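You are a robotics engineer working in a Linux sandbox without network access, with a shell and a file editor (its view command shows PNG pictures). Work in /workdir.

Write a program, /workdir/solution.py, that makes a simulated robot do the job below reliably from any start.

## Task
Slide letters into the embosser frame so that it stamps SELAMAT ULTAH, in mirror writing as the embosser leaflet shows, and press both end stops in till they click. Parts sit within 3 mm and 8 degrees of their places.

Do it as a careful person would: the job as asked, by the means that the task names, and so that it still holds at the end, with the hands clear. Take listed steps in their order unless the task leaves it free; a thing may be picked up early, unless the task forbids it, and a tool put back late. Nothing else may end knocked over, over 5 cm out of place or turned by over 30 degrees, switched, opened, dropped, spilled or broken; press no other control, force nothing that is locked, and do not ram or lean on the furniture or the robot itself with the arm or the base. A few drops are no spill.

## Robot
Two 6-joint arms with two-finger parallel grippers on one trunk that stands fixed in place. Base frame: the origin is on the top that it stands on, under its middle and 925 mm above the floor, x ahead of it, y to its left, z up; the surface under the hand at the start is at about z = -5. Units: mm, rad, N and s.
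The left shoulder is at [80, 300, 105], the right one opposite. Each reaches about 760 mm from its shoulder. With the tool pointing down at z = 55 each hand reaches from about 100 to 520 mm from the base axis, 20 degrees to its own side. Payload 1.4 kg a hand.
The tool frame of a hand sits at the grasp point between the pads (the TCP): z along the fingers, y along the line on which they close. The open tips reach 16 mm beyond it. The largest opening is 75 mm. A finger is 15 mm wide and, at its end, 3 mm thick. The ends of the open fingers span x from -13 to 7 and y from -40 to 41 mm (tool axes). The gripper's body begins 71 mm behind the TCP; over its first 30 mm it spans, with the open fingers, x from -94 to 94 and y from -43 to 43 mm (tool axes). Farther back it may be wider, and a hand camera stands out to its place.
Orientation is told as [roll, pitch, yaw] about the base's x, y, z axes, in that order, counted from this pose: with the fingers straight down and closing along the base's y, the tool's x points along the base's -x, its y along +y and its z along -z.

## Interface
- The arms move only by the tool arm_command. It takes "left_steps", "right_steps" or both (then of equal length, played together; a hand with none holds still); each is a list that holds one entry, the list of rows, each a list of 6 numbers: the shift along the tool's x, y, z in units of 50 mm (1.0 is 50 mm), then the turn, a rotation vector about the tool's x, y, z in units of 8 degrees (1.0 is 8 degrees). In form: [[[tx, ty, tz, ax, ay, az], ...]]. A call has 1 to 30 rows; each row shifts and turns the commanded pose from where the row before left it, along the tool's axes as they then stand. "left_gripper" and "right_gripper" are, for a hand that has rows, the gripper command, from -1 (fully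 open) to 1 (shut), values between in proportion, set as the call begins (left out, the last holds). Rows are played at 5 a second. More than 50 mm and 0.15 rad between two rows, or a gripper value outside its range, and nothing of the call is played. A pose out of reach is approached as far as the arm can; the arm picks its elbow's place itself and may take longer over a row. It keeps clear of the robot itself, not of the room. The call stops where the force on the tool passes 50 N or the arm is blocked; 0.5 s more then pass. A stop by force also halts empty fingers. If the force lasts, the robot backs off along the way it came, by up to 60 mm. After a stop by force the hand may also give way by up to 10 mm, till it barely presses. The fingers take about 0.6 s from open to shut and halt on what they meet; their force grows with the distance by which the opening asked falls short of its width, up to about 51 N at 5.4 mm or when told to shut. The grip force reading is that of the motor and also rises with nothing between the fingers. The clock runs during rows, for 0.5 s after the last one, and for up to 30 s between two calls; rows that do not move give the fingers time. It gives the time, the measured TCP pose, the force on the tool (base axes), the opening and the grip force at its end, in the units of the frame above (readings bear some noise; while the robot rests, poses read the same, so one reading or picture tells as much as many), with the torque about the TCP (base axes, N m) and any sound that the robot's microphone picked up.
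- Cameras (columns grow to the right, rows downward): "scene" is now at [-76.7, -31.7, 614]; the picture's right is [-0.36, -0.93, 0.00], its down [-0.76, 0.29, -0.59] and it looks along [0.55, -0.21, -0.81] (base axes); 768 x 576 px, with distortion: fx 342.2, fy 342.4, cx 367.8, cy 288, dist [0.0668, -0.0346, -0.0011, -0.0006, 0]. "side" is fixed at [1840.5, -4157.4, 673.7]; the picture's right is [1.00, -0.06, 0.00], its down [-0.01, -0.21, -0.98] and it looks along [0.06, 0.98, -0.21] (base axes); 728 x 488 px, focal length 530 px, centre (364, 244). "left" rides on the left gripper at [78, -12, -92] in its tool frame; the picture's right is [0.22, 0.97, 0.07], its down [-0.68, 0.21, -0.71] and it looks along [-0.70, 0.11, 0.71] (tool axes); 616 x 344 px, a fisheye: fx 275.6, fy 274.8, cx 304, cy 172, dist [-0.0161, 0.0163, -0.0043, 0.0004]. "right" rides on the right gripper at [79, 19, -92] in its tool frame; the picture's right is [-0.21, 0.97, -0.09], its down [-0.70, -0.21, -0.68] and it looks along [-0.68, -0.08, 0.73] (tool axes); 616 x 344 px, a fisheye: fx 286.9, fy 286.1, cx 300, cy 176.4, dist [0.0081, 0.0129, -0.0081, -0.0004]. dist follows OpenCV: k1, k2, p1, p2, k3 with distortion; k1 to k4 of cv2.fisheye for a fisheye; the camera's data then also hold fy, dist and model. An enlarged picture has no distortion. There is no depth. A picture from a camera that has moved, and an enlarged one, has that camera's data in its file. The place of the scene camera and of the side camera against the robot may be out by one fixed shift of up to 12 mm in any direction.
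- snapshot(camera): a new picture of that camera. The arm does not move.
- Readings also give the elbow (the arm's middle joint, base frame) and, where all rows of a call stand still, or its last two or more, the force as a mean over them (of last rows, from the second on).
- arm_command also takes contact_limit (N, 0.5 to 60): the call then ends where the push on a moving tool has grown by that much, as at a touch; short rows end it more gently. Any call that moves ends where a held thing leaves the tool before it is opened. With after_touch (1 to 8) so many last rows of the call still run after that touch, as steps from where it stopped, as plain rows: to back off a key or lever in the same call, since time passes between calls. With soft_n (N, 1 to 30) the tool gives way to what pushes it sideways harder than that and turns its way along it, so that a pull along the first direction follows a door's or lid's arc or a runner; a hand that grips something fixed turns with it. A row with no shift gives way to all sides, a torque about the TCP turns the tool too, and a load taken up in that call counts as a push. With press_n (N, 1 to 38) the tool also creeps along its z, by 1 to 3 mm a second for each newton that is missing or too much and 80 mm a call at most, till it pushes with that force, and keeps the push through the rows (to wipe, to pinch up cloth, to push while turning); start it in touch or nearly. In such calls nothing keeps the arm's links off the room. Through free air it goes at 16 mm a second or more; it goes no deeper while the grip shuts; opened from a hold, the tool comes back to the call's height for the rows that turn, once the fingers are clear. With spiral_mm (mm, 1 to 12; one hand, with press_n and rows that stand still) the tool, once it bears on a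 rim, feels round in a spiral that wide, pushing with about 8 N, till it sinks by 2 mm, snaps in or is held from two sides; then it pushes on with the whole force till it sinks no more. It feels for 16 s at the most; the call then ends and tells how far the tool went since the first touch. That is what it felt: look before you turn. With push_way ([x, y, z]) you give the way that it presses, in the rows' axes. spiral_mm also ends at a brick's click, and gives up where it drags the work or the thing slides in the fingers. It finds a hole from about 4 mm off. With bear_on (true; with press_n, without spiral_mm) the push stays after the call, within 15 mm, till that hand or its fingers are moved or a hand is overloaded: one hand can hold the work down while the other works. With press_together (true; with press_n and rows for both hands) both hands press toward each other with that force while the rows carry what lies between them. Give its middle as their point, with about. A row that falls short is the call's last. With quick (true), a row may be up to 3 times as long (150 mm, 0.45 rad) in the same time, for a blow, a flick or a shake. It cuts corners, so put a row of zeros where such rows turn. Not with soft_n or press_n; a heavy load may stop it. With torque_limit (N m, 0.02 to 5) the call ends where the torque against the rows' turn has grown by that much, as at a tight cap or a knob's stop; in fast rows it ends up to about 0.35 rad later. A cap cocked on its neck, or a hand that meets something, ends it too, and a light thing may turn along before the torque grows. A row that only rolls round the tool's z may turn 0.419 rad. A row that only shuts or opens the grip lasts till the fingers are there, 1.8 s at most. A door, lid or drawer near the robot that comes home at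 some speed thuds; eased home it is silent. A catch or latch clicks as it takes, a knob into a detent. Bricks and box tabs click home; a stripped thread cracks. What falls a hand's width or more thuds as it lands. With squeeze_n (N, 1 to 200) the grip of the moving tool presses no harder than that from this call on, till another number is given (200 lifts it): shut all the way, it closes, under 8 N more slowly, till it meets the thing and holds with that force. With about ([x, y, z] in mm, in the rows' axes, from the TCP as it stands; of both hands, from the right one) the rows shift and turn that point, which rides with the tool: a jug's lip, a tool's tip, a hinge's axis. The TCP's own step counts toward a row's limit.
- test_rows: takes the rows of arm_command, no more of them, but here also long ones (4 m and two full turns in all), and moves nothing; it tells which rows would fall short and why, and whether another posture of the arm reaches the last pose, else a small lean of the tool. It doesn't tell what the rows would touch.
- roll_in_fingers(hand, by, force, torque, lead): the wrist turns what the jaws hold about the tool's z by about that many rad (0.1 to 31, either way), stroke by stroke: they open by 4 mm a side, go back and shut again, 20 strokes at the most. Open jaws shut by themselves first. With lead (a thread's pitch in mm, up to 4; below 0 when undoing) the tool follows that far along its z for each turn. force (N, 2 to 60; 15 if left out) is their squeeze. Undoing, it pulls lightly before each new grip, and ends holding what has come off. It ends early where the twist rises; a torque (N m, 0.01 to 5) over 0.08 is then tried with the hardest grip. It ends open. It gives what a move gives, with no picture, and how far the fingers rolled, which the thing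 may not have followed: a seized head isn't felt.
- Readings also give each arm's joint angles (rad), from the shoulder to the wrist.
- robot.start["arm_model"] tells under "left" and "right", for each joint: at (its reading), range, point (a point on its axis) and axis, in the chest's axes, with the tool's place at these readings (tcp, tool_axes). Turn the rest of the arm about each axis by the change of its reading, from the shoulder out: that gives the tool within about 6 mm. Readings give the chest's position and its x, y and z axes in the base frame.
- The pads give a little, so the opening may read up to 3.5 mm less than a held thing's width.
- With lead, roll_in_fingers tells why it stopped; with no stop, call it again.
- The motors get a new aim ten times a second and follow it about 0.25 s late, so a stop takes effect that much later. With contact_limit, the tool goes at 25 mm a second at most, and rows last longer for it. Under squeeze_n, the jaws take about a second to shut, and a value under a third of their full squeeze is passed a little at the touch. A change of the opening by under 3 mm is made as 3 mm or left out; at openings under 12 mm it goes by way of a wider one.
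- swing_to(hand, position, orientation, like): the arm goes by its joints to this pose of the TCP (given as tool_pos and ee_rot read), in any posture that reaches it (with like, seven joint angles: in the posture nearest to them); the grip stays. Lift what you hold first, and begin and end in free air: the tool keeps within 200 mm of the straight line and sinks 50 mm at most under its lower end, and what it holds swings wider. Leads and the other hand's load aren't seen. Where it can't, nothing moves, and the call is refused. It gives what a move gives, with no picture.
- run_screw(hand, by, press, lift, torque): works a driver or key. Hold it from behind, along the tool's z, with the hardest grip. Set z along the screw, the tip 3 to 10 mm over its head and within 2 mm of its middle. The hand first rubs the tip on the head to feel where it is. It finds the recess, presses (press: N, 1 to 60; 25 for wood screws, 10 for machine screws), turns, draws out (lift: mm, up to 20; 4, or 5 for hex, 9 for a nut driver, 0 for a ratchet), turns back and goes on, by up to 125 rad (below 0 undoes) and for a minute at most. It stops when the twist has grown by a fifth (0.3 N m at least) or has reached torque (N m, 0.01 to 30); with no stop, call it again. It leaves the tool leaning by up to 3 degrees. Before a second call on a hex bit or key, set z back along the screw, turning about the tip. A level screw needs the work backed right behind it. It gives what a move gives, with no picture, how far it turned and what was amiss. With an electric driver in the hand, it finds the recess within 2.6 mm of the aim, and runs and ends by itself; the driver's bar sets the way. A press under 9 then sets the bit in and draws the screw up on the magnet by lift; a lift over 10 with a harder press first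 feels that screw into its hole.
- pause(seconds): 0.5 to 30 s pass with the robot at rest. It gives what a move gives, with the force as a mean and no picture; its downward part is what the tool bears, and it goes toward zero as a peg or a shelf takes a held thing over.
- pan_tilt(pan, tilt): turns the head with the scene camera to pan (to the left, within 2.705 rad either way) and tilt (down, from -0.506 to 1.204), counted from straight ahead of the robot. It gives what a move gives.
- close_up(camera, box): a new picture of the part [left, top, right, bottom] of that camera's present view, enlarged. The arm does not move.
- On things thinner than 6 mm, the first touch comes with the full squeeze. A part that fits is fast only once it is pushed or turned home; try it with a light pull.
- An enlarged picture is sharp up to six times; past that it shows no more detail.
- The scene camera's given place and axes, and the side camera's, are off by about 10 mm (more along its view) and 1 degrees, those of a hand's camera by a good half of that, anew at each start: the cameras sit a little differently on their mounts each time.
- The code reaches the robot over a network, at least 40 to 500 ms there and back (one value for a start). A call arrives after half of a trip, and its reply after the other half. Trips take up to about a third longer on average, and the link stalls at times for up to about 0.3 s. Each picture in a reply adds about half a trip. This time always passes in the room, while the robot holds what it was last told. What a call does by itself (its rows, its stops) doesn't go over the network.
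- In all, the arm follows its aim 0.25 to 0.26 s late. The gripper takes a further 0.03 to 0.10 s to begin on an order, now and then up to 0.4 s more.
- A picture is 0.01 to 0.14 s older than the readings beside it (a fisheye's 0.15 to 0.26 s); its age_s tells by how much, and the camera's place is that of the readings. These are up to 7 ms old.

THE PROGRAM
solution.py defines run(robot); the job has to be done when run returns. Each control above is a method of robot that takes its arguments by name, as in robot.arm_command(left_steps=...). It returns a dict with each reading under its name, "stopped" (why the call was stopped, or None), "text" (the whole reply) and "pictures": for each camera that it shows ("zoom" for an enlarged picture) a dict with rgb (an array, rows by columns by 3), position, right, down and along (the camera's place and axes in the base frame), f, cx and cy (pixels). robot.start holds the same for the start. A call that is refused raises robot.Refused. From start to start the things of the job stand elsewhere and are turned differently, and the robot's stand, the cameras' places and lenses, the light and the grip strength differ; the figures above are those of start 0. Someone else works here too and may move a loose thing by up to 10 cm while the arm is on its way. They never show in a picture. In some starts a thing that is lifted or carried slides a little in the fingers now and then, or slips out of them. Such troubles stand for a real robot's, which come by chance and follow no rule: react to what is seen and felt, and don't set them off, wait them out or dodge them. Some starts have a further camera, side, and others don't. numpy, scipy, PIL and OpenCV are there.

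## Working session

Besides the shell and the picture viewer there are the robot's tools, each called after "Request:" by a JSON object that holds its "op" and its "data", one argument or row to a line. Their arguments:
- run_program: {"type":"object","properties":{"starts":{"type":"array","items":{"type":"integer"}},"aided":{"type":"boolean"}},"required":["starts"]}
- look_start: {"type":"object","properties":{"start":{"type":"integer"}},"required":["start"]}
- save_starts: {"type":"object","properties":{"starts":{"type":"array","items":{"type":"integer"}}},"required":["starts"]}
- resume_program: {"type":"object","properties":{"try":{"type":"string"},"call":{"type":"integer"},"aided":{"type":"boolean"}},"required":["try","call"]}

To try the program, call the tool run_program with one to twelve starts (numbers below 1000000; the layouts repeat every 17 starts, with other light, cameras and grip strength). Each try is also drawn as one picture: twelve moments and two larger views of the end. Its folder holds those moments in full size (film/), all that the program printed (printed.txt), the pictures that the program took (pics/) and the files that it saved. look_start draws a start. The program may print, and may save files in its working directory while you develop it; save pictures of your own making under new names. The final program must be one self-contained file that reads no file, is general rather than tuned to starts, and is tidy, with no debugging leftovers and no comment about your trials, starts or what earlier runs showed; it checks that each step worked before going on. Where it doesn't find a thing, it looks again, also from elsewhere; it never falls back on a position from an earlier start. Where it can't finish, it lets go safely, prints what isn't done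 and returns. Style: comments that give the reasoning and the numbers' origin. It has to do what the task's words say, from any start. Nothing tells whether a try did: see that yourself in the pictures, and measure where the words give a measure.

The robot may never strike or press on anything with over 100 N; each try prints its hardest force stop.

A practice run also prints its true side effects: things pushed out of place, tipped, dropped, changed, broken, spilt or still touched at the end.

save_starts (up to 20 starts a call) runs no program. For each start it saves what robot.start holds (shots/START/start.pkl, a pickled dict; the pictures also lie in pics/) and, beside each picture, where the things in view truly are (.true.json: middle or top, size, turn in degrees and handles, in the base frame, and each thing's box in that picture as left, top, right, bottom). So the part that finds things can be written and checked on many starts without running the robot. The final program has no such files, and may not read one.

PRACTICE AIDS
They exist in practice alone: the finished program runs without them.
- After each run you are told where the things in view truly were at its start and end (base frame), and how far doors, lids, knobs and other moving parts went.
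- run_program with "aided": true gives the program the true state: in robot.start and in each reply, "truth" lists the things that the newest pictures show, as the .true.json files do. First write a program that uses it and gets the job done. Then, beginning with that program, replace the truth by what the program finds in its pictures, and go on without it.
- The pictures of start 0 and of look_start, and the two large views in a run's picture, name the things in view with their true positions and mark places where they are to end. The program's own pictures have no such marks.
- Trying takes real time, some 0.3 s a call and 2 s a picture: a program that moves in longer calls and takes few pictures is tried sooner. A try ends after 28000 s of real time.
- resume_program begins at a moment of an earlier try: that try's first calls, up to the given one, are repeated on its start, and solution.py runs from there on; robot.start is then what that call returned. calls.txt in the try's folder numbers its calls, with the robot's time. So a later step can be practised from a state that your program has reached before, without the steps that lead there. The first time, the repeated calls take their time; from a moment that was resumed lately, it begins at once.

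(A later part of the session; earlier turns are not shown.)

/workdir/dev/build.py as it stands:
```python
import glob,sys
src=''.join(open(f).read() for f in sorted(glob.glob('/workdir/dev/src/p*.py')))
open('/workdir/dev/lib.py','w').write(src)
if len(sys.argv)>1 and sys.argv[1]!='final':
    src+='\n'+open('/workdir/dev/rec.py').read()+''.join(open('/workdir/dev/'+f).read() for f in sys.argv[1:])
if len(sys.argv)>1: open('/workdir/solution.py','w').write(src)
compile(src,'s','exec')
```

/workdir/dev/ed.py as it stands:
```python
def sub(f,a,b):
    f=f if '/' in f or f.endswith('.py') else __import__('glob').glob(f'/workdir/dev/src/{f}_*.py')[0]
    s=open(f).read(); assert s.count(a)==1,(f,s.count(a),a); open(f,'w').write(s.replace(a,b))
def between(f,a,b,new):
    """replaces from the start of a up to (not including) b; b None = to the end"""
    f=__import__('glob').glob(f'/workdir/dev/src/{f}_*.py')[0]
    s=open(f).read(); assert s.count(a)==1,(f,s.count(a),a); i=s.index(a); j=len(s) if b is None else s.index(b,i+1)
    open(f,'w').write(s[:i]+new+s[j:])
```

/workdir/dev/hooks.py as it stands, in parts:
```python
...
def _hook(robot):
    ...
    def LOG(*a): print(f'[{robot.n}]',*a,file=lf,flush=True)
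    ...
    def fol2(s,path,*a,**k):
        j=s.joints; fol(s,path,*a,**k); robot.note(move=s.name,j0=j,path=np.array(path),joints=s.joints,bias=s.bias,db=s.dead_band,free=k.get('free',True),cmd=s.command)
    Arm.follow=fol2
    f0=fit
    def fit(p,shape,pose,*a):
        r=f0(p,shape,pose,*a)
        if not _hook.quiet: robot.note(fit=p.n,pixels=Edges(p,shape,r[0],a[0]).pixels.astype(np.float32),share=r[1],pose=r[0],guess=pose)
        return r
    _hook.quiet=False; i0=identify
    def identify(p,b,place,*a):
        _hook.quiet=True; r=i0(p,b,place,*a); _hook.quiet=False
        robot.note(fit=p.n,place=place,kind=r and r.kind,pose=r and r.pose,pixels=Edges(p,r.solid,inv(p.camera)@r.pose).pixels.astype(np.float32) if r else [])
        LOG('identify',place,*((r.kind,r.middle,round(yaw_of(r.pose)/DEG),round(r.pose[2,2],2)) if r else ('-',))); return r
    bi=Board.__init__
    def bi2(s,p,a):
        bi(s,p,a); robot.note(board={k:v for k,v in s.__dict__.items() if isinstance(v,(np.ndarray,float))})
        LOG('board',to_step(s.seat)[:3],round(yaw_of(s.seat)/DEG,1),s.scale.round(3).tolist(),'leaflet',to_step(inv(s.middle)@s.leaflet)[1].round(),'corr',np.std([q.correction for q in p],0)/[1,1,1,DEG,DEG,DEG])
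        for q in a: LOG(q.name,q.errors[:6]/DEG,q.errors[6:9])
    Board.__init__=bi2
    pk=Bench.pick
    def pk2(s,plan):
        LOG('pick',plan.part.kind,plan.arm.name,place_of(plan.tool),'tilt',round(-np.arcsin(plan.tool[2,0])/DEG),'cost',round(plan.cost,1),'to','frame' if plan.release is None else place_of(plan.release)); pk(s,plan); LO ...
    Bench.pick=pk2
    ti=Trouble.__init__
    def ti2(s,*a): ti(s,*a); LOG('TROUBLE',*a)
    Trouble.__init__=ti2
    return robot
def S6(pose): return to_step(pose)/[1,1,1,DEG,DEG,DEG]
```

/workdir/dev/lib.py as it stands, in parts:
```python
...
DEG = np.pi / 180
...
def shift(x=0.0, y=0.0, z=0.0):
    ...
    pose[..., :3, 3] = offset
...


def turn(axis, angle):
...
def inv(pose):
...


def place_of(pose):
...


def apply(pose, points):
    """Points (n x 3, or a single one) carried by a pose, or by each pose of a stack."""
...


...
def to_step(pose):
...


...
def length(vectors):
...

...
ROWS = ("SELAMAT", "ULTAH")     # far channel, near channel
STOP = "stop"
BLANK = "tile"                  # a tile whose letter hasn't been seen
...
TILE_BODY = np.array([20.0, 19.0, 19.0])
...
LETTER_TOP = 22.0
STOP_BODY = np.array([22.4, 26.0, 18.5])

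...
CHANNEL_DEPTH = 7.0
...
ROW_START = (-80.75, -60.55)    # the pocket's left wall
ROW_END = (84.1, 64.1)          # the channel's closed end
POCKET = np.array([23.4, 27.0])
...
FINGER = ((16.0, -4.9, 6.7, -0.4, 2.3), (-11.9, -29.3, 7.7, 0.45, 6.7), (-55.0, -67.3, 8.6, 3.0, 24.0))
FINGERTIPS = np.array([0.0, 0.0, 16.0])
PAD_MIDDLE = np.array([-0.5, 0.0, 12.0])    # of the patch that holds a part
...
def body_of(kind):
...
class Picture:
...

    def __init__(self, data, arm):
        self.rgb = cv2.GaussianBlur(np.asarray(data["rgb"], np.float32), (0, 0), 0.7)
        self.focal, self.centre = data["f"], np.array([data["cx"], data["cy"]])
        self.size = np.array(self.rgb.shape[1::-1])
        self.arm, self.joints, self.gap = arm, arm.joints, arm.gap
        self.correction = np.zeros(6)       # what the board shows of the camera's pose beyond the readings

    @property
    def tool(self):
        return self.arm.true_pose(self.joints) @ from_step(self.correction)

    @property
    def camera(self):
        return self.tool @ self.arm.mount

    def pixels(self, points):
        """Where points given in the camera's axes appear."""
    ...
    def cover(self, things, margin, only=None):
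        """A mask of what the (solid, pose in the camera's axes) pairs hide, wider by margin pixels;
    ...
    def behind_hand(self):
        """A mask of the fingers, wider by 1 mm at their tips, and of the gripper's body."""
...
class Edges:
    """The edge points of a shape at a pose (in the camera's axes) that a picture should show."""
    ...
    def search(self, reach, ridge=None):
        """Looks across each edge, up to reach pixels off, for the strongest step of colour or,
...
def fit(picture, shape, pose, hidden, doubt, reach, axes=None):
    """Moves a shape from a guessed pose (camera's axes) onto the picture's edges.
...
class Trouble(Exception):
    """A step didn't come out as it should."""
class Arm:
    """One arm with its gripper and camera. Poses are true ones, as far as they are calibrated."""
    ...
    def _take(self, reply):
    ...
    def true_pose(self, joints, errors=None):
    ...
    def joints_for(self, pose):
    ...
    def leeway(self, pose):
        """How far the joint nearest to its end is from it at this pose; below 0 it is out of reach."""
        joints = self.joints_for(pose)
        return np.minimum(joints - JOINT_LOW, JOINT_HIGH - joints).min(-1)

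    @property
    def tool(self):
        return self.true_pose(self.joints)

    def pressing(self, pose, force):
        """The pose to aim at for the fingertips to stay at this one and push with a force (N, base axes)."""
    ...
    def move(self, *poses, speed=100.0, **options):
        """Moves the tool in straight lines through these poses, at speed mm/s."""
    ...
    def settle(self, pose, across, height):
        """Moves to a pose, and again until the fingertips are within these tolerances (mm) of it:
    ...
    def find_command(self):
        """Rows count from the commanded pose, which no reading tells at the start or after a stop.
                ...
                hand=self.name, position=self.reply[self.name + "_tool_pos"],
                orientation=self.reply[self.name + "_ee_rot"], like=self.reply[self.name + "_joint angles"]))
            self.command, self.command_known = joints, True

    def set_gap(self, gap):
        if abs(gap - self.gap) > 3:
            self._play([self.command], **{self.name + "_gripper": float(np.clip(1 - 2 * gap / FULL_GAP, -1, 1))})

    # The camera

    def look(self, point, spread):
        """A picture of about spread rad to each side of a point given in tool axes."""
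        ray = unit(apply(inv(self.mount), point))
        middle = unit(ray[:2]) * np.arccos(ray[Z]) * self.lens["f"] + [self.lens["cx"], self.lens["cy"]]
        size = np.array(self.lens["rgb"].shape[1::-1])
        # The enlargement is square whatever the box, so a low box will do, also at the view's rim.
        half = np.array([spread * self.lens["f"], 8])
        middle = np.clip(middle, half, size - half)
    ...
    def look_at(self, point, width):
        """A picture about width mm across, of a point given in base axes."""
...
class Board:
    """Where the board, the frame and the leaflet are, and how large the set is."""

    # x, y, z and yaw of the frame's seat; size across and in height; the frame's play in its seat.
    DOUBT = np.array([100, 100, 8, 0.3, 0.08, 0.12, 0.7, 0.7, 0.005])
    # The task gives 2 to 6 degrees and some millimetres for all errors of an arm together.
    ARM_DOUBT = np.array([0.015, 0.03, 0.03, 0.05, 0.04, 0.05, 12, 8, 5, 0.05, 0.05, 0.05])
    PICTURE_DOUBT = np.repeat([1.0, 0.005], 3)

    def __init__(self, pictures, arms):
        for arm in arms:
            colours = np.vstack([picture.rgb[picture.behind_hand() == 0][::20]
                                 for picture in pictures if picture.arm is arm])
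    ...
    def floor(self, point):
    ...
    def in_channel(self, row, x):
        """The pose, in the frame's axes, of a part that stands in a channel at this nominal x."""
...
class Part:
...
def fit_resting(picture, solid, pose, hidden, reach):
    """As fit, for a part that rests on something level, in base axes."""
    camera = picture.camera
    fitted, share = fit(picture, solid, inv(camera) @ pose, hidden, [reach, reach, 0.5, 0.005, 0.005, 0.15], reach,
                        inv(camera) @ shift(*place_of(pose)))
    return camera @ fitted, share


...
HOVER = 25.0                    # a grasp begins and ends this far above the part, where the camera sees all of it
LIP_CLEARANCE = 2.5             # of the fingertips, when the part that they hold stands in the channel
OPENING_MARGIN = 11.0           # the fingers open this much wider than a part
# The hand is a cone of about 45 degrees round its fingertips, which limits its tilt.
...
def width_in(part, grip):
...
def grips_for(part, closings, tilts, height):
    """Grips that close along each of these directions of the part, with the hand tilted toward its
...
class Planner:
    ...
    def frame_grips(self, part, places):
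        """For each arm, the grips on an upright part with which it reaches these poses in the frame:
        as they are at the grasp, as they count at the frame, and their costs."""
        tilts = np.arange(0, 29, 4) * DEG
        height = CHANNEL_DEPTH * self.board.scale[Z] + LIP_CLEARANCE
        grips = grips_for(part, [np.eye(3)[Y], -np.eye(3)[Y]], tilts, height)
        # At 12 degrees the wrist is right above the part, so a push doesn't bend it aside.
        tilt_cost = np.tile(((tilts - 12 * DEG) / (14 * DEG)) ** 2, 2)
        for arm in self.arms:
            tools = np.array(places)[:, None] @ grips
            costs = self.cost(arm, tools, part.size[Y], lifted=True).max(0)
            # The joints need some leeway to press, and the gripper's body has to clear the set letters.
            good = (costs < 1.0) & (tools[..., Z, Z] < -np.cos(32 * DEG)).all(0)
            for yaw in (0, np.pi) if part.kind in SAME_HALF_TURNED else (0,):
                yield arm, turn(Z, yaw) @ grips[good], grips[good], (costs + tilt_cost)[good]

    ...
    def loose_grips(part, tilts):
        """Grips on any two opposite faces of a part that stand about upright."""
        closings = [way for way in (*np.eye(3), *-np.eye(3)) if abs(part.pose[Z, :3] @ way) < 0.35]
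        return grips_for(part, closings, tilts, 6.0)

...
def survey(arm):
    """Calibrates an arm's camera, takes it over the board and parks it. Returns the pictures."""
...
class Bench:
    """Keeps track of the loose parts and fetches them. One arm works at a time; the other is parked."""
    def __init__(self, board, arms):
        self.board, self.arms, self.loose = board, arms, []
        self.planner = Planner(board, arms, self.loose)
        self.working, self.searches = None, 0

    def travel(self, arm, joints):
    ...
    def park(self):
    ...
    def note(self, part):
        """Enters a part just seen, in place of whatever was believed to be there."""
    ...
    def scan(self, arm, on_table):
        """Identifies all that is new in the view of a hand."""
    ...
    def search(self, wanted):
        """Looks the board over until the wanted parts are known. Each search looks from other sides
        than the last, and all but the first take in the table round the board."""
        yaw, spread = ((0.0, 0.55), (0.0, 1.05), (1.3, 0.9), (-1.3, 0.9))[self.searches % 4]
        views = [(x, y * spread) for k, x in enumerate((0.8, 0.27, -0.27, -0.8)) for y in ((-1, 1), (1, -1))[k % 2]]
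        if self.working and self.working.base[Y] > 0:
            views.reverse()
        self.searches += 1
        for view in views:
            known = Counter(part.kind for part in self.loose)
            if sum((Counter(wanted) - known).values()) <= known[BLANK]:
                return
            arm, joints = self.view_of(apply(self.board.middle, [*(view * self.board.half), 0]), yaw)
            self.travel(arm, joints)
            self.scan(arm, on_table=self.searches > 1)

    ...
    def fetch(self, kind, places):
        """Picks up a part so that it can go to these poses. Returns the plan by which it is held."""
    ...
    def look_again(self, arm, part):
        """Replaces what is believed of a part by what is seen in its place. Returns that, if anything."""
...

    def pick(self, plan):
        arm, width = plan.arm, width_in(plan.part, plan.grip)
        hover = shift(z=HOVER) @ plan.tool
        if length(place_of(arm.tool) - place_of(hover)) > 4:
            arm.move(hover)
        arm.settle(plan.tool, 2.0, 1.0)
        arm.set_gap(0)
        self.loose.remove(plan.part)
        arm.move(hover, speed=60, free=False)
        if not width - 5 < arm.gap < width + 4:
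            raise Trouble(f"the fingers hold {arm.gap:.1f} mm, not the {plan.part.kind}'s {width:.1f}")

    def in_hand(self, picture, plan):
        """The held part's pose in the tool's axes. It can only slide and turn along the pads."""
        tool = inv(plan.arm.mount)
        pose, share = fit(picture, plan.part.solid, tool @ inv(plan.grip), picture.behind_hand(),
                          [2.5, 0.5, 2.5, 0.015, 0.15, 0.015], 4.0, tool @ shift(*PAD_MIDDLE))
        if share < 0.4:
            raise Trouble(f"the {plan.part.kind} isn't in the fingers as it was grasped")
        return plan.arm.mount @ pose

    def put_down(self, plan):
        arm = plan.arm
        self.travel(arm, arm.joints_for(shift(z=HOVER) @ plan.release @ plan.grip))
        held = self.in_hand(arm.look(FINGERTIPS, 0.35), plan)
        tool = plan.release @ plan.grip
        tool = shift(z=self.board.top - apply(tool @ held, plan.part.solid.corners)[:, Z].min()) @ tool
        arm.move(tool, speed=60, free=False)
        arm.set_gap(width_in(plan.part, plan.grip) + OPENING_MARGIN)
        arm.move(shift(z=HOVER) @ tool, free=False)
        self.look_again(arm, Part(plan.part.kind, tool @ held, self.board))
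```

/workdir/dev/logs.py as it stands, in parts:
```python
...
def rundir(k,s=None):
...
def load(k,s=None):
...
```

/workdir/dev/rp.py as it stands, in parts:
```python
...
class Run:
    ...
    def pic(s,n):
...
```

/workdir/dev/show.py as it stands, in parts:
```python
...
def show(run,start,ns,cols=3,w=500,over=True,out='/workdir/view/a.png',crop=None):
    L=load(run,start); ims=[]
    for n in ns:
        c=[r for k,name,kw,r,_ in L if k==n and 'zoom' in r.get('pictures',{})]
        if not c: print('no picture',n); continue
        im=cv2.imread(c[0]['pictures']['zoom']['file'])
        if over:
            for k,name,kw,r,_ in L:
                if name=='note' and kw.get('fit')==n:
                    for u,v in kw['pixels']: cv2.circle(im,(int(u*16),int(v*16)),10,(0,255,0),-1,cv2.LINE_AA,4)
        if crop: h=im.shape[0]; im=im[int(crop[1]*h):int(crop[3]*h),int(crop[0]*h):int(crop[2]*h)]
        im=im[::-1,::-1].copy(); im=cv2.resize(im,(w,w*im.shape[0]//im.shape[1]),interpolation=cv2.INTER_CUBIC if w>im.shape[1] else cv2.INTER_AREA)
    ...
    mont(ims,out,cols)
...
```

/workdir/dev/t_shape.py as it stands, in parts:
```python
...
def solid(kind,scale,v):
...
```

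```bash
cd /workdir/dev; cat > t_dz.py <<'E'
from rp import *
for run,st in (12,0),(12,13),(12,23):
    R=Run(run,st); B=R.board; print(st)
    picks=[int(l[1:l.index(']')]) for l in open(rundir(run,st)+'/dev.txt') if '] pick' in l]
    fits=[kw for n,kw in R.notes if 'guess' in kw]
    for k in R.ids:
        if k['fit'] not in picks[:9]: continue
        p=R.pic(k['fit']); S=B.solids[k['kind']]
        pose,sh=fit(p,S,inv(p.camera)@k['pose'],p.behind_hand(),[3,3,3,.006,.006,.1],1.)
        # joints when the fingers shut
        n0=next(n for n,name,kw,r,_ in R.L if n>k['fit'] and any('gripper' in q for q in kw))
        j=[kw['joints'] for n,kw in R.notes if 'move' in kw and n<n0][-1]; T=p.arm.true_pose(j)
        f=[f for f in fits if f['fit']>n0]
        if not f: continue
        H=T@p.arm.mount@f[0]['pose']; W=p.camera@pose
        print(' ',k['fit'],k['kind'],p.arm.name,place_of(W).round(),'dz %.1f'%(W[2,3]-B.top),'held z %.1f'%(H[2,3]-B.top),'tips z %.1f'%(apply(T,[6.7,0,16])[2]-B.top),'held - free (tool axes)',(place_of(H)-place_of(W))@T[:3,:3])
E
python t_dz.py; python - <<'E'
from rp import *
R=Run(12,0);B=R.board;k=[k for k in R.ids if k['fit']==233][0];p=R.pic(233)
print((p.camera@fit(p,B.solids['A'],inv(p.camera)@k['pose'],p.behind_hand(),[3,3,3,.006,.006,.1],1.)[0])[2,3]-B.top)
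E
```

```text
0
  82 S left [344. 115.   6.] dz 0.2 held z 1.2 tips z 6.5 held - free (tool axes) [ 0.12 -0.08 -0.96]
  96 S right [252.  52.   5.] dz -0.4 held z 1.1 tips z 9.8 held - free (tool axes) [ 0.58  0.81 -1.64]
  144 E right [ 160. -220.    5.] dz -0.0 held z 0.6 tips z 6.0 held - free (tool axes) [-0.46  1.01 -0.67]
  156 E right [250.  53.   6.] dz 0.1 held z 1.9 tips z 10.2 held - free (tool axes) [-0.64  1.18 -1.63]
  190 L right [ 479. -301.    7.] dz 2.0 held z 3.3 tips z 6.8 held - free (tool axes) [-0.17 -1.3  -1.31]
  201 L right [249.  53.   6.] dz 0.2 held z 0.7 tips z 9.9 held - free (tool axes) [-0.45 -0.23 -0.41]
13
  78 S left [433. -59.   5.] dz -0.1 held z -0.3 tips z 7.4 held - free (tool axes) [ 0.35 -0.53 -0.01]
  116 E right [ 489. -117.    5.] dz 0.3 held z 0.6 tips z 7.4 held - free (tool axes) [ 1.24 -0.17 -0.16]
  131 E left [280. -75.   8.] dz 3.0 held z 3.4 tips z 9.4 held - free (tool axes) [ 0.93  1.06 -0.6 ]
  165 L left [489. 348.   4.] dz -1.3 held z -0.8 tips z 4.5 held - free (tool axes) [-0.63  1.09 -0.37]
  178 L left [322. 226.   5.] dz 0.3 held z 1.2 tips z 9.0 held - free (tool axes) [-0.13  0.25 -0.94]
  208 A right [337. -64.   6.] dz 0.7 held z 1.6 tips z 7.3 held - free (tool axes) [-0.   -0.55 -0.91]
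  222 A left [301. -75.   7.] dz 2.5 held z 3.0 tips z 10.0 held - free (tool axes) [ 1.25 -0.2  -0.76]
  253 M right [ 256. -184.    6.] dz 1.3 held z 1.2 tips z 7.3 held - free (tool axes) [-0.92 -0.79  0.12]
  266 M left [301. -75.   8.] dz 2.9 held z 3.0 tips z 9.3 held - free (tool axes) [ 1.34  0.63 -0.37]
23
  74 S right [ 291. -448.    5.] dz 1.6 held z 3.1 tips z 11.5 held - free (tool axes) [-1.18  0.5  -1.2 ]
  108 E right [239.  54.   7.] dz 4.1 held z 2.9 tips z 10.0 held - free (tool axes) [ 1.09 -0.17  1.04]
2.0624366116259853
```

```bash
cd /workdir/dev; python - <<'E'
from ed import *
sub('p1','STOP_BODY = np.array([22.4, 26.0, 18.5])','STOP_BODY = np.array([22.2, 25.8, 18.3])')
sub('p4','0.08, 0.12, 0.7, 0.7, 0.005]','0.08, 0.12, 1.0, 1.0, 0.01]')
sub('p5','[reach, reach, 0.5, 0.005, 0.005, 0.15]','[3, 3, 2.5, 0.005, 0.005, 0.15]')
sub('p3','''            joints = self.joints
            self._take(self.robot.swing_to(
                hand=self.name, position=self.reply[self.name + "_tool_pos"],
                orientation=self.reply[self.name + "_ee_rot"], like=self.reply[self.name + "_joint angles"]))
            self.command, self.command_known = joints, True
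''','''            self.command, self.command_known, self.bias = self.joints, True, np.zeros(6)
            self._take(self.robot.swing_to(
                hand=self.name, position=self.reply[self.name + "_tool_pos"],
                orientation=self.reply[self.name + "_ee_rot"], like=self.reply[self.name + "_joint angles"]))
''')
sub('p3','''    # The camera
''','''    def let_go(self, gap):
        """Opens the fingers. They halt on what they touch, so they are raised a little until they are free."""
        for _ in range(5):
            self.set_gap(gap)
            if self.gap >= gap - 3:
                return
            self.rise(2.0)
        raise Trouble(f"the {self.name} fingers don't open")

    def rise(self, by):
        self.move(shift(z=by) @ self.tool, speed=60, free=False)

    @property
    def holding(self):
        return self.gap > 8 and self.reply[self.name + "_grasp_force"] > 10

    # The camera
''')
sub('p6','''LIP_CLEARANCE = 2.5             # of the fingertips, when the part that they hold stands in the channel
''','''GRIP_HEIGHT = 11.0              # of the fingertips on an upright part, nominal: 4 mm above the channel's lips
''')
sub('p6','''        height = CHANNEL_DEPTH * self.board.scale[Z] + LIP_CLEARANCE
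        grips = grips_for(part, [np.eye(3)[Y], -np.eye(3)[Y]], tilts, height)
''','''        grips = grips_for(part, [np.eye(3)[Y], -np.eye(3)[Y]], tilts, GRIP_HEIGHT * self.board.scale[Z])
''')
sub('p6','return grips_for(part, closings, tilts, 6.0)','return grips_for(part, closings, tilts, part.size[Z] / 2 if part.upright else 6.0)')
between('p7','    def pick(self, plan):',None,'''    def pick(self, plan):
        arm, width = plan.arm, width_in(plan.part, plan.grip)
        hover = shift(z=HOVER) @ plan.tool
        if length(place_of(arm.tool) - place_of(hover)) > 4:
            arm.move(hover)
        arm.settle(plan.tool, 2.0, 1.0)
        self.loose.remove(plan.part)
        self.carried = plan
        arm.set_gap(0)
        arm.rise(HOVER)
        if not width - 5 < arm.gap < width + 4:
            raise Trouble(f"the fingers hold {arm.gap:.1f} mm, not the {plan.part.kind}'s {width:.1f}")

    @staticmethod
    def in_hand(picture, plan):
        """The grip in which a part is truly held, or None if it isn't seen. It can only slide and
        turn along the pads."""
        tool, hidden = inv(plan.arm.mount), picture.behind_hand()
        pads, best = tool @ shift(*PAD_MIDDLE), (None, 0.45)
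        for down, angle in itertools.product((0, 4), (0, 0.25, -0.25)):
            guess = pads @ shift(z=down) @ turn(Y, angle) @ shift(*-PAD_MIDDLE) @ inv(plan.grip)
            pose, share = fit(picture, plan.part.solid, guess, hidden, [2.5, 0.5, 2.5, 0.015, 0.15, 0.015], 4.0, pads)
            if share > best[1]:
                best = inv(pose) @ tool, share
            if share > 0.75:
                break
        return best[0]

    def release(self):
        plan, self.carried = self.carried, None
        plan.arm.let_go(plan.arm.gap + OPENING_MARGIN)
        plan.arm.rise(HOVER)

    def put_down(self, plan):
        arm, corners = plan.arm, plan.part.solid.corners
        tool = plan.release @ plan.grip
        self.travel(arm, arm.joints_for(shift(z=HOVER) @ tool))
        grip = self.in_hand(arm.look(FINGERTIPS, 0.35), plan)
        held = inv(plan.grip if grip is None else grip)
        tool = shift(z=apply(plan.release, corners)[:, Z].min() - apply(tool @ held, corners)[:, Z].min()) @ tool
        arm.move(tool, speed=60, free=False)
        self.release()
        self.look_again(arm, Part(plan.part.kind, tool @ held, self.board))

    def recover(self):
        """After a trouble: frees the working hand, puts what it still holds back, and looks round."""
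        arm, plan = self.working, self.carried
        if arm is None:
            return
        arm.find_command()
        arm.rise(HOVER)
        if plan and arm.holding:
            self.put_down(plan._replace(release=plan.tool @ inv(plan.grip)))
        self.carried = None
        self.scan(arm, on_table=True)
''')
sub('p7','self.working, self.searches = None, 0','self.working, self.carried, self.searches = None, None, 0')
sub('p7','''        than the last, and all but the first take in the table round the board."""''','''        than the last. The first takes in all of the board, the others also the table round it."""''')
sub('p7','if sum((Counter(wanted) - known).values()) <= known[BLANK]:','if self.searches > 1 and sum((Counter(wanted) - known).values()) <= known[BLANK]:')
E
cat > src/p8_set.py <<'E'


# ---------------------------------------------------------------------------------------------
# Setting the parts in the frame
# ---------------------------------------------------------------------------------------------

# Leaning like this, a part dips its near edge 4 mm into the pocket before its underside meets the far rim.
LEAN = turn(X, 10 * DEG)


class Setter:
    """Puts parts into the frame. Places in the frame are poses in its axes. The frame has 2 mm of
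    play in its seat and each posture bends an arm differently, so it is sighted anew for each step."""

    def __init__(self, arms):
        self.arms, self.seated = arms, []
        self.board = self.bench = None

    def get_bearings(self):
        if self.bench:
            self.bench.park()
        self.board = Board([picture for arm in self.arms for picture in survey(arm)], self.arms)
        self.bench = Bench(self.board, self.arms)
        self.bench.search([])

    @property
    def depth(self):
        return CHANNEL_DEPTH * self.board.scale[Z]

    def sight_frame(self, picture, kind, pose):
        """The frame's pose as a picture shows it, past the seated parts and one more at this pose."""
        board, view = self.board, inv(picture.camera)
        parts = [(kind, pose)] + [(other, board.frame @ place) for other, place in self.seated]
        hidden = picture.behind_hand() | picture.cover([(board.solids[k], view @ at) for k, at in parts], picture.focal / 50)
        frame, share = max((fit(picture, board.outline, view @ board.frame @ shift(x, y), hidden,
                                [3, 3, 3, 0.008, 0.008, 0.008], 3.0)
                            for x, y in itertools.product((0, -4.5, 4.5), repeat=2)), key=lambda found: found[1])
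        if share < 0.7:
            raise Trouble("the frame isn't seen in its place")
        return picture.camera @ frame

    def sight_held(self, plan):
        """The frame's pose, and the plan with the grip as it is now: a part may slide in the fingers."""
        picture = plan.arm.look([0, 0, 35], 0.5)
        grip = self.bench.in_hand(picture, plan) if plan.arm.holding else None
        if grip is None:
            raise Trouble(f"the {plan.part.kind} isn't in the fingers as it was grasped")
        return self.sight_frame(picture, plan.part.kind, picture.tool @ inv(grip)), plan._replace(grip=grip)

    def sight_part(self, arm, kind, place, span=0.0):
        """The frame's pose, and how far beyond a place a part stands on the channel's floor. It is
        looked for up to span mm short of that place."""
        board = self.board
        picture = arm.look_at(apply(board.frame @ place, [-span / 2, 0, 10]), 150 + span)
        frame = self.sight_frame(picture, kind, board.frame @ place)
        view, hidden = inv(picture.camera) @ frame @ place, picture.behind_hand()
        top = np.array([0, 0, body_of(kind)[Z] * board.scale[Z]])
        upper = board.solids[kind].above(self.depth + 1)
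        pose, share = max((fit(picture, upper, view @ shift(-x, 0, z), hidden, [3, 1, 2, 0.02, 0.02, 0.05], 3.0)
                           for x, z in itertools.product(np.arange(0, span + 5, 4), (0, self.depth))),
                          key=lambda found: found[1])
        # The way to the part's top is seen far better than its distance, which the floor gives.
        eye, seen = place_of(inv(view)), apply(inv(view) @ pose, top)
        x, y, _ = eye + (seen - eye) * (top - eye)[Z] / (seen - eye)[Z]
        if share < 0.55 or abs(y) > 2 or (seen - top)[Z] > 0.6 * self.depth or length(to_step(inv(view) @ pose)[3:]) > 7 * DEG:
            raise Trouble(f"the {kind} isn't seen standing in the channel")
        return frame, x

    def drop_in(self, plan, pocket):
        """Stands the held part in a pocket. The arm can't hit half a millimetre, so the part is
        dipped in leaning, drawn into the pocket's near left corner, and righted as it goes down."""
        arm, depth = plan.arm, self.depth
        # It comes down 3 mm to the left, clear of the letter beside an end stop's pocket.
        above = pocket @ shift(-3, 3.5, depth + 5.5) @ LEAN
        self.bench.travel(arm, arm.joints_for(shift(z=16) @ self.board.frame @ above @ plan.grip))
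        frame, plan = self.sight_held(plan)
        for _ in range(5):
            arm.move(frame @ above @ plan.grip, speed=50)
            frame, plan = self.sight_held(plan)

            def tool(x, y, z, lean=np.eye(4), force=(0, 0, 0)):
                return arm.pressing(frame @ pocket @ shift(x, y, z) @ lean @ plan.grip, frame[:3, :3] @ force)

            # Its middle is 1.7 mm under the rim at the touch; 2.3 mm more make sure of that.
            arm.move(tool(2, 3.5, depth + 4.5, LEAN), tool(2, 3.5, depth - 4, LEAN), speed=30, free=False)
            touch = (inv(frame @ pocket) @ arm.tool @ inv(plan.grip))[Z, 3]
            # The whole board slides from about 5 N on, so these pushes stay well under that.
            arm.move(tool(-1, 2, touch, LEAN, (-1.5, -0.5, -0.3)), tool(-1, 0, touch, LEAN, (-1, -1.5, -0.3)),
                     tool(-1, 0, touch - 2, force=(-0.7, -0.7, -0.3)), tool(0, 0, 0, force=(-0.3, -0.3, -3)),
                     tool(0, 0, 0, force=(0, 0, -1)), speed=30, free=False)
            frame, plan = self.sight_held(plan)
            _, y, z = place_of(inv(frame @ pocket) @ arm.tool @ inv(plan.grip))
            if abs(y) < 1.5 and z < 0.6 * depth:
                self.bench.release()
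                return
            arm.rise(4.0)
        raise Trouble(f"the {plan.part.kind} doesn't go into the pocket")

    def slide(self, kind, pocket, home):
        """Pushes a tile from the pocket to its place with the shut fingertips. Held in the fingers
        it would wedge under the lips, as the soft wrist gives way."""
        board, way = self.board, (home - pocket)[X, 3]
        behind = home @ shift(-TILE_BODY[X] * board.scale[X] / 2, 0, self.depth + 4)
        x, span = -way, 0.0
        for _ in range(4):
            arm, pusher = self.bench.planner.pusher(board.frame @ behind @ shift(x - 8), board.frame @ behind)
            self.bench.travel(arm, arm.joints_for(board.frame @ behind @ shift(x - 8, 0, HOVER) @ pusher))
            arm.set_gap(0)
            frame, beyond = self.sight_part(arm, kind, home @ shift(x))
            x += beyond

            def tool(along, up=0.0):
                return frame @ behind @ shift(along, 0, up) @ pusher

            arm.settle(tool(x - 7), 3.0, 1.5)
            # In stages, so that a tile that sticks is noticed before the board is dragged along.
            for goal in np.linspace(x, 0, int(abs(x) / 25) + 2)[1:]:
                arm.move(tool(goal), speed=60, rest=0, free=False)
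                x = (inv(frame @ behind) @ arm.tool @ inv(pusher))[X, 3]
                if x < goal - 8:
                    break
            arm.move(arm.pressing(tool(x), 1.5 * frame[:3, X]), speed=30, free=False)
            arm.move(tool(x - 6), tool(x - 10, HOVER), speed=60, free=False)
            x += self.sight_part(arm, kind, home @ shift(x))[1]
            if x > -1.3:
                return
        raise Trouble(f"the {kind} sticks {-x:.0f} mm short of its place")

    def press(self, plan, pocket):
        """Presses the end stop that stands in a pocket home with the shut fingertips, till it clicks."""
        arm = plan.arm
        arm.set_gap(0)
        frame, _ = self.sight_part(arm, STOP, pocket)
        tool = frame @ pocket @ plan.grip
        corner = min(apply(tool, [(x, 0, FINGER[0][0]) for x in FINGER[0][1:3]]), key=lambda point: point[Z])
        tool = shift(*apply(frame @ pocket, [0, 0, plan.part.size[Z]]) - corner) @ tool
        arm.settle(shift(z=6) @ tool, 2.0, 2.0)
        arm.move(shift(z=-1) @ tool, speed=30, free=False)
        touch, clicked = arm.tool, arm.heard_click()
        # Push fits take up to about 25 N; the robot stops at 50.
        for force in (12, 22, 32, 42):
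            if not clicked:
                arm.move(arm.pressing(touch, [0, 0, -force]), speed=50, rest=2, free=False)
                clicked = arm.heard_click()
        arm.move(touch, shift(z=HOVER) @ touch, speed=60, free=False)
        if not clicked:
            raise Trouble("the end stop doesn't click")
        self.sight_part(arm, STOP, pocket)

    def set_part(self, row, number, kind):
        board = self.board
        pocket = board.in_channel(row, ROW_START[row] + POCKET[X] / 2)
        home = pocket if kind == STOP else board.in_channel(row, ROW_END[row] - TILE_BODY[X] * (number + 0.5))
        plan = self.bench.fetch(kind, [board.frame @ pocket, board.frame @ pocket @ LEAN])
        self.drop_in(plan, pocket)
        if kind == STOP:
            self.press(plan, pocket)
        else:
            self.slide(kind, pocket, home)
        self.seated.append((kind, home))


def run(robot):
    setter = Setter([Arm(robot, name) for name in ("right", "left")])
    setter.get_bearings()
    for row, word in enumerate(ROWS):
        for number, kind in enumerate((*word, STOP)):
            for attempt in range(3):
                try:
                    if attempt:
                        setter.bench.recover()
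                    setter.set_part(row, number, kind)
                    break
                except (Trouble, robot.Refused) as trouble:
                    print(trouble)
                    if "channel" in str(trouble) or "reach" in str(trouble):
                        return
            else:
                return
    setter.bench.park()
    print("done")
E
python - <<'E'
from ed import *
sub('p3','''    @property
    def holding(self):''','''    def heard_click(self):
        return any(sound in line for line in self.reply["text"].splitlines() if line.startswith("heard")
                   for sound in ("snap", "click"))

    @property
    def holding(self):''')
sub('p8','x, span = -way, 0.0','x = -way')
sub('hooks.py','''    ti=Trouble.__init__''','''    def rel(s,pose):
        r=min((inv(s.board.in_channel(k,ROW_START[k]+POCKET[X]/2))@pose for k in(0,1)),key=lambda q:abs(q[1,3])); return S6(r)
    sh=Setter.sight_held
    def sh2(s,plan):
        _hook.best=[]; f,p=sh(s,plan); a=p.arm
        LOG('  held','slip',S6(plan.grip@inv(p.grip))[[0,2,4]],'frame',S6(inv(s.board.frame)@f)[:3],'rel',rel(s,inv(f)@a.tool@inv(p.grip)),'F',a.reply[a.name+'_ft_force'],_shares()); return f,p
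    Setter.sight_held=sh2
    def _shares(): return [round(max([q[1] for q in _hook.best if isinstance(q[0],c)],default=0),2) for c in(Solid,Outline)]
    sp=Setter.sight_part
    def sp2(s,arm,kind,place,*a):
        _hook.best=[]; r=None
        try: r=sp(s,arm,kind,place,*a); return r
        finally:
            b=[max([q for q in _hook.best if isinstance(q[0],c)],key=lambda q:q[1],default=None) for c in(Solid,Outline)]
            LOG('  part',kind,arm.name,r and r[1] is not None and round(r[1],1),b[0] and S6(inv(b[1][2]@place)@b[0][2]),_shares())
    Setter.sight_part=sp2
    tk=Arm._take
    def tk2(s,r):
        tk(s,r)
        for l in r['text'].split('\\n'):
            if l.startswith('heard'): LOG(l,r[s.name+'_ft_force'])
    Arm._take=tk2
    ti=Trouble.__init__''')
sub('hooks.py','''        if not _hook.quiet: robot.note(fit=p.n,pixels=Edges(p,shape,r[0],a[0]).pixels.astype(np.float32),share=r[1],pose=r[0],guess=pose)
''','''        if not _hook.quiet:
            _hook.best.append((shape,float(r[1]),r[0]))
            robot.note(fit=p.n,cls=type(shape).__name__,pixels=Edges(p,shape,r[0],a[0]).pixels.astype(np.float16),share=r[1],pose=r[0],guess=pose)
''')
sub('hooks.py','_hook.quiet=False; i0','_hook.quiet=False; _hook.best=[]; i0')
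open('hooks.py','a').write('''_run0=run
def run(robot):
    try: _run0(_hook(robot))
    except Exception as e:
        import traceback; LOG(traceback.format_exc()); print('CRASH',repr(e))
''')
sub('show.py','''            for k,name,kw,r,_ in L:
                if name=='note' and kw.get('fit')==n:
''','''            F=[kw for k,name,kw,r,_ in L if name=='note' and kw.get('fit')==n]
            for c in {f.get('cls') for f in F}:
                    kw=max([f for f in F if f.get('cls')==c],key=lambda f:f.get('share',0))
''')
sub('show.py',"for u,v in kw['pixels']:","for u,v in np.array(kw['pixels'],float).reshape(-1,2):")
E
python build.py hooks.py
```

```text
(no output)
```

Request:
{"op": "run_program", "data": {
  "starts": [0,13,23,4],
  "aided": true
}}

```text
start 0: the program ran to its end; ended at 593 s after 366 calls; force stops 0; side effects: the hand isn't clear of em s6; picture: runs/013_start0/film.png
truly, at the start (base frame, mm): letter s tile middle [365.0, 113.0, 21.0], turned 98.0 degrees; letter e tile middle [179.0, -221.0, 21.0], turned -156.0 degrees; letter l tile middle [494.0, -303.0, 21.0], turned 20.0 degrees; letter a tile middle [323.0, 10.0, 21.0], turned -114.0 degrees; letter m tile middle [471.0, -45.0, 21.0], turned -31.0 degrees; letter a tile middle [205.0, -123.0, 21.0], turned 63.0 degrees; letter t tile middle [223.0, -277.0, 21.0], turned 178.0 degrees; letter u tile middle [273.0, 197.0, 21.0], turned -159.0 degrees; letter a tile middle [408.0, -390.0, 21.0], turned -45.0 degrees; letter l tile middle [483.0, -101.0, 21.0], turned -147.0 degrees; letter t tile middle [438.0, -140.0, 21.0], turned 156.0 degrees; letter h tile middle [437.0, -89.0, 21.0], turned 112.0 degrees; end stop middle [464.0, 71.0,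 19.0], turned 126.0 degrees; end stop middle [382.0, 5.0, 19.0], turned 100.0 degrees; letter f tile middle [326.0, -348.0, 21.0], turned -89.0 degrees; embosser board middle [334.0, -122.0, 7.0], turned -89.0 degrees
truly, at the end (base frame, mm): letter s tile middle [327.0, -202.0, 35.0], turned 90.0 degrees; letter e tile middle [327.0, -181.0, 35.0], turned -90.0 degrees; letter l tile middle [327.0, -159.0, 35.0], turned -90.0 degrees; letter a tile middle [323.0, 10.0, 21.0], turned -114.0 degrees; letter m tile middle [327.0, -116.0, 35.0], turned -90.0 degrees; letter a tile middle [327.0, -138.0, 35.0], turned -90.0 degrees; letter t tile middle [326.0, -45.0, 39.0], turned -90.0 degrees; letter u tile middle [273.0, 197.0, 21.0], turned -159.0 degrees; letter a tile middle [327.0, -95.0, 35.0], turned -90.0 degrees; letter l tile middle [483.0, -101.0, 21.0], turned -147.0 degrees; letter t tile middle [438.0, -140.0, 21.0], turned 156.0 degrees; letter h tile middle [437.0, -89.0, 21.0], turned 112.0 degrees; end stop middle [464.0, 71.0, 19.0], turned 126.0 degrees; end stop middle [382.0, 5.0, 19.0], turned 100.0 degrees; embosser frame middle [302.0, -123.0, 20.0], turned -90.0 degrees; embosser board middle [334.0, -122.0, 7.0], turned -89.0 degrees
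the T isn't seen standing in the channel

start 13: the program ran to its end; ended at 988 s after 540 calls; force stops 0; side effects: none; picture: runs/013_start13/film.png
truly, at the start (base frame, mm): letter s tile middle [441.0, -61.0, 17.0], turned 75.0 degrees; letter e tile middle [495.0, -122.0, 17.0], turned -170.0 degrees; letter l tile middle [498.0, 344.0, 17.0], turned -121.0 degrees; letter a tile middle [486.0, -161.0, 17.0], turned 131.0 degrees; letter m tile middle [264.0, -187.0, 17.0], turned 107.0 degrees; letter a tile middle [440.0, 56.0, 17.0], turned -174.0 degrees; letter t tile middle [519.0, 190.0, 17.0], turned 166.0 degrees; letter u tile middle [272.0, 181.0, 17.0], turned -50.0 degrees; letter a tile middle [345.0, -68.0, 17.0], turned 73.0 degrees; letter l tile middle [505.0, -45.0, 17.0], turned 11.0 degrees; letter t tile middle [255.0, 43.0, 17.0], turned 80.0 degrees; letter h tile middle [325.0, 327.0, 17.0], turned 114.0 degrees; end stop middle [423.0, -180.0, 15.0], turned 15.0 degrees; end stop middle [511.0, 133.0, 15.0], turned 47.0 degrees; letter k tile middle [391.0, 255.0, 17.0], turned -95.0 degrees; letter f tile middle [360.0, -129.0, 17.0], turned -95.0 degrees
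truly, at the end (base frame, mm): letter s tile middle [372.0, -5.0, 27.0], turned 86.0 degrees; letter e tile middle [374.0, 14.0, 27.0], turned -94.0 degrees; letter l tile middle [375.0, 32.0, 27.0], turned -94.0 degrees; letter a tile middle [376.0, 50.0, 27.0], turned -94.0 degrees; letter m tile middle [378.0, 69.0, 27.0], turned -94.0 degrees; letter a tile middle [379.0, 87.0, 27.0], turned -94.0 degrees; letter t tile middle [335.0, 54.0, 27.0], turned -94.0 degrees; letter u tile middle [332.0, 17.0, 27.0], turned -94.0 degrees; letter a tile middle [336.0, 72.0, 27.0], turned -94.0 degrees; letter l tile middle [333.0, 35.0, 27.0], turned -94.0 degrees; letter t tile middle [381.0, 105.0, 27.0], turned -94.0 degrees; letter h tile middle [338.0, 90.0, 27.0], turned 86.0 degrees; end stop middle [339.0, 111.0, 25.0], turned 86.0 degrees; end stop middle [383.0, 126.0, 25.0], turned -95.0 degrees; letter k tile middle [391.0, 255.0, 17.0], turned -95.0 degrees; letter f tile middle [360.0, -129.0, 17.0], turned -95.0 degrees
done

start 23: the program ran to its end; ended at 769 s after 556 calls; force stops 0; side effects: none; picture: runs/013_start23/film.png
truly, at the start (base frame, mm): letter s tile middle [298.0, -449.0, 17.0], turned 52.0 degrees; letter e tile middle [246.0, 51.0, 17.0], turned -172.0 degrees; letter l tile middle [384.0, -285.0, 17.0], turned -52.0 degrees; letter a tile middle [487.0, -315.0, 17.0], turned 163.0 degrees; letter m tile middle [515.0, -50.0, 17.0], turned 23.0 degrees; letter a tile middle [431.0, -215.0, 17.0], turned -19.0 degrees; letter t tile middle [261.0, -367.0, 17.0], turned 16.0 degrees; letter u tile middle [414.0, -42.0, 17.0], turned 10.0 degrees; letter a tile middle [216.0, -377.0, 17.0],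 turned 38.0 degrees; letter l tile middle [282.0, 142.0, 17.0], turned 82.0 degrees; letter t tile middle [430.0, -148.0, 17.0], turned -33.0 degrees; letter h tile middle [414.0, -107.0, 17.0], turned -33.0 degrees; end stop middle [505.0, 29.0, 15.0], turned 21.0 degrees; end stop middle [443.0, 130.0, 15.0], turned 25.0 degrees; letter f tile middle [351.0, -328.0, 17.0], turned -91.0 degrees; embosser frame middle [335.0, -115.0, 16.0], turned -91.0 degrees
truly, at the end (base frame, mm): letter s tile middle [356.0, -190.0, 30.0], turned -91.0 degrees; letter e tile middle [357.0, -169.0, 30.0], turned -91.0 degrees; letter l tile middle [311.0, -148.0, 30.0], turned -91.0 degrees; letter a tile middle [358.0, -129.0, 30.0], turned -91.0 degrees; letter m tile middle [358.0, -109.0, 30.0], turned -91.0 degrees; letter a tile middle [358.0, -89.0, 30.0], turned -91.0 degrees; letter t tile middle [359.0, -68.0, 30.0], turned -91.0 degrees; letter u tile middle [310.0, -169.0, 30.0], turned -91.0 degrees; letter a tile middle [312.0, -108.0, 30.0], turned -91.0 degrees; letter l tile middle [357.0, -149.0, 30.0], turned -91.0 degrees; letter t tile middle [311.0, -128.0, 30.0], turned -91.0 degrees; letter h tile middle [312.0, -88.0, 30.0], turned 89.0 degrees; end stop middle [312.0, -63.0, 31.0], turned -91.0 degrees; end stop middle [359.0, -45.0, 28.0], turned -92.0 degrees; embosser frame middle [334.0, -114.0, 16.0], turned -91.0 degrees; embosser board middle [366.0, -116.0, 4.0], turned -91.0 degrees
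the stop isn't seen standing in the channel

start 4: the program ran to its end; ended at 200 s after 153 calls; force stops 0; side effects: none; picture: runs/013_start4/film.png
truly, at the start (base frame, mm): letter s tile middle [231.0, -182.0, 20.0], turned -156.0 degrees; letter e tile middle [350.0, 458.0, 20.0], turned 25.0 degrees; letter l tile middle [484.0, 103.0, 20.0], turned 60.0 degrees; letter a tile middle [446.0, 147.0, 20.0], turned 152.0 degrees; letter m tile middle [138.0, -24.0, 8.0], turned 178.0 degrees; letter a tile middle [469.0, 276.0, 20.0], turned 104.0 degrees; letter t tile middle [429.0, -79.0, 20.0], turned 15.0 degrees; letter u tile middle [352.0, 262.0, 20.0], turned -17.0 degrees; letter a tile middle [373.0, -21.0, 20.0], turned 112.0 degrees; letter l tile middle [440.0, -185.0, 20.0], turned -119.0 degrees; letter t tile middle [422.0, -12.0, 20.0], turned 166.0 degrees; letter h tile middle [176.0, 56.0, 20.0], turned 87.0 degrees; end stop middle [394.0, 67.0, 18.0], turned -48.0 degrees; end stop middle [232.0, 119.0, 18.0], turned 140.0 degrees; letter k tile middle [353.0, 319.0, 20.0], turned -97.0 degrees; embosser board middle [338.0, 107.0, 8.0], turned -97.0 degrees
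truly, at the end (base frame, mm): letter s tile middle [321.0, 35.0, 31.0], turned -97.0 degrees; letter e tile middle [323.0, 55.0, 31.0], turned -97.0 degrees; letter l tile middle [339.0, 178.0, 31.0], turned -97.0 degrees; letter a tile middle [446.0, 147.0, 20.0], turned 152.0 degrees; letter m tile middle [138.0, -24.0, 8.0], turned 178.0 degrees; letter a tile middle [469.0, 276.0, 20.0], turned 104.0 degrees; letter t tile middle [429.0, -79.0, 20.0], turned 15.0 degrees; letter u tile middle [352.0, 262.0, 20.0], turned -17.0 degrees; letter a tile middle [373.0, -21.0, 20.0], turned 112.0 degrees; letter l tile middle [440.0, -185.0, 20.0], turned -119.0 degrees; letter t tile middle [422.0, -12.0, 20.0], turned 166.0 degrees; letter h tile middle [176.0, 56.0, 20.0], turned 87.0 degrees; end stop middle [394.0, 67.0, 18.0], turned -48.0 degrees; end stop middle [232.0, 119.0, 18.0], turned 140.0 degrees; embosser frame middle [307.0, 112.0, 19.0], turned -97.0 degrees; embosser board middle [338.0, 107.0, 8.0], turned -97.0 degrees
the L isn't seen standing in the channel
```

```bash
cd /workdir; cat > dev/lg <<'E'
#!/bin/bash
# lg run start [tail n]
grep -v identify /workdir/runs/$(printf %03d $1)_start$2/dev.txt | grep -v ' gap ' | sed 's/frame \[[^]]*\] //; s/  */ /g; s/\[ /[/g; s/ \]/]/g' | cut -c1-170 | tail -n ${3:-1000}
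E
chmod +x dev/lg; dev/lg 13 0 8; echo; dev/lg 13 23 16; echo; dev/lg 13 4 7; cd dev; python - <<'E'
from show import *
ims=[]
for st in 0,23,4:
    L=load(13,st); ns=[n for n,name,*_ in L if name=='close_up'][-3:]
    show(13,st,ns,3,430,True,'/workdir/view/b.png'); ims.append(cv2.imread('/workdir/view/b.png'))
cv2.imwrite('/workdir/view/a.png',np.vstack(ims))
E
```

```text
[333] part A left -0.3 [-0.1 1.3 -0.7 0.3 -0.2 -0.2] [0.9, 1.0]
[336] pick T right [203. -275.9 31.6] tilt 0 cost 0.0 to [248.7 43.1 5.1]
[347] pick T right [245. 43.4 34.1] tilt 12 cost 0.0 to frame
[356] held slip [4.5 2.1 -12.2] rel [0.4 2.4 32.7 10.5 -12. -1.] F [-0.5, 0.1, 0.6] [0.62, 1.0]
[358] held slip [3.1 0.5 -21.2] rel [0.5 5.6 14. 10.4 -21.4 -2.4] F [1.0, 1.9, 1.1] [0.78, 0.99]
[361] held slip [-5.2 0.5 14.4] rel [-6.2 0.2 3.6 -0.5 14.7 -0.] F [-0.5, -0.1, 0.2] [0.63, 1.0]
[366] TROUBLE the T isn't seen standing in the channel
[366] part T right None [-0. 0.7 -1.6 -0.6 0.2 -3.6] [0.4, 1.0]

[497] part A right 0.9 [0.6 0.4 -0.3 -0.1 0.5 -0.2] [0.69, 0.94]
[503] part A right -0.2 [-0.6 0.8 -1.4 0.4 -0.4 0.] [0.88, 0.91]
[506] pick H right [403.8 -101.6 31.5] tilt 12 cost 0.9 to frame
[511] held slip [5.9 2.7 -20.4] rel [4.1 4.9 29.8 10. -20.8 -1.9] F [0.2, -0.3, 0.4] [0.5, 0.93]
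[513] held slip [-8.8 2.3 18.4] rel [-10.3 4.9 16.4 10.5 18.1 1.3] F [2.0, 3.3, 1.0] [0.69, 1.0]
[516] held slip [-1. -0.8 0.1] rel [0.2 0.5 -0.6 -0.7 -0. -0.2] F [-1.4, -1.2, -1.3] [0.65, 0.99]
[521] part H right 1.2 [0.8 0.6 -0.7 -0.1 0.2 0.] [0.72, 0.95]
[526] part H right 0.0 [-0.1 0.2 -1. 0.4 -0.6 -0.3] [0.83, 0.93]
[530] pick stop left [494. 29.2 30.6] tilt 24 cost 0.8 to frame
[541] held slip [-0.5 -1.9 0.1] rel [-6.2 4. 25.5 11.1 0.7 -0.2] F [-1.8, 0.3, 0.5] [0.89, 1.0]
[543] held slip [0.3 -0.4 0.4] rel [-3.2 3.3 11.4 10.1 0.7 0.4] F [-0.5, -0.9, 1.0] [0.89, 0.99]
[546] held slip [-1.1 1.4 -1.4] rel [-1.7 -0.6 8.7 0.5 -1.9 -0.1] F [-1.0, 1.1, -0.7] [0.91, 0.95]
[549] held slip [0.7 -1.1 1.3] rel [-0.7 4.5 11.4 9.7 1. 0.4] F [1.9, -1.9, 0.8] [0.85, 0.89]
[552] held slip [0.4 -0.2 0.] rel [4.9 0.2 4.3 0.7 -0.3 -0.1] F [-1.2, 2.3, -1.4] [0.85, 0.87]
[556] TROUBLE the stop isn't seen standing in the channel
[556] part stop left None [-5.2 -2.1 -0.3 -0.2 -1.8 -0.4] [0.68, 0.93]

[132] part E left 0.2 [0.1 0.4 -0.6 0.2 0.6 -0.] [0.95, 0.94]
[135] pick L left [472.8 100. 31.6] tilt 12 cost 1.3 to frame
[143] held slip [-0.2 0.7 1.7] rel [-5.2 4.3 29.6 10.5 2. 0.9] F [0.5, 0.3, 1.2] [0.89, 1.0]
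[145] held slip [-0.6 0.6 0.] rel [-4.5 3.1 12.6 9.7 0.3 -0.1] F [0.0, -1.4, 1.5] [0.9, 0.99]
[148] held slip [0.9 -0.7 -0.1] rel [0.9 0.5 1.1 0.2 -0. -0.1] F [-0.7, 0.1, -0.9] [0.88, 0.98]
[153] TROUBLE the L isn't seen standing in the channel
[153] part L left None [-1.5 -2.4 7.1 2.4 0.4 0.1] [0.83, 0.94]
```

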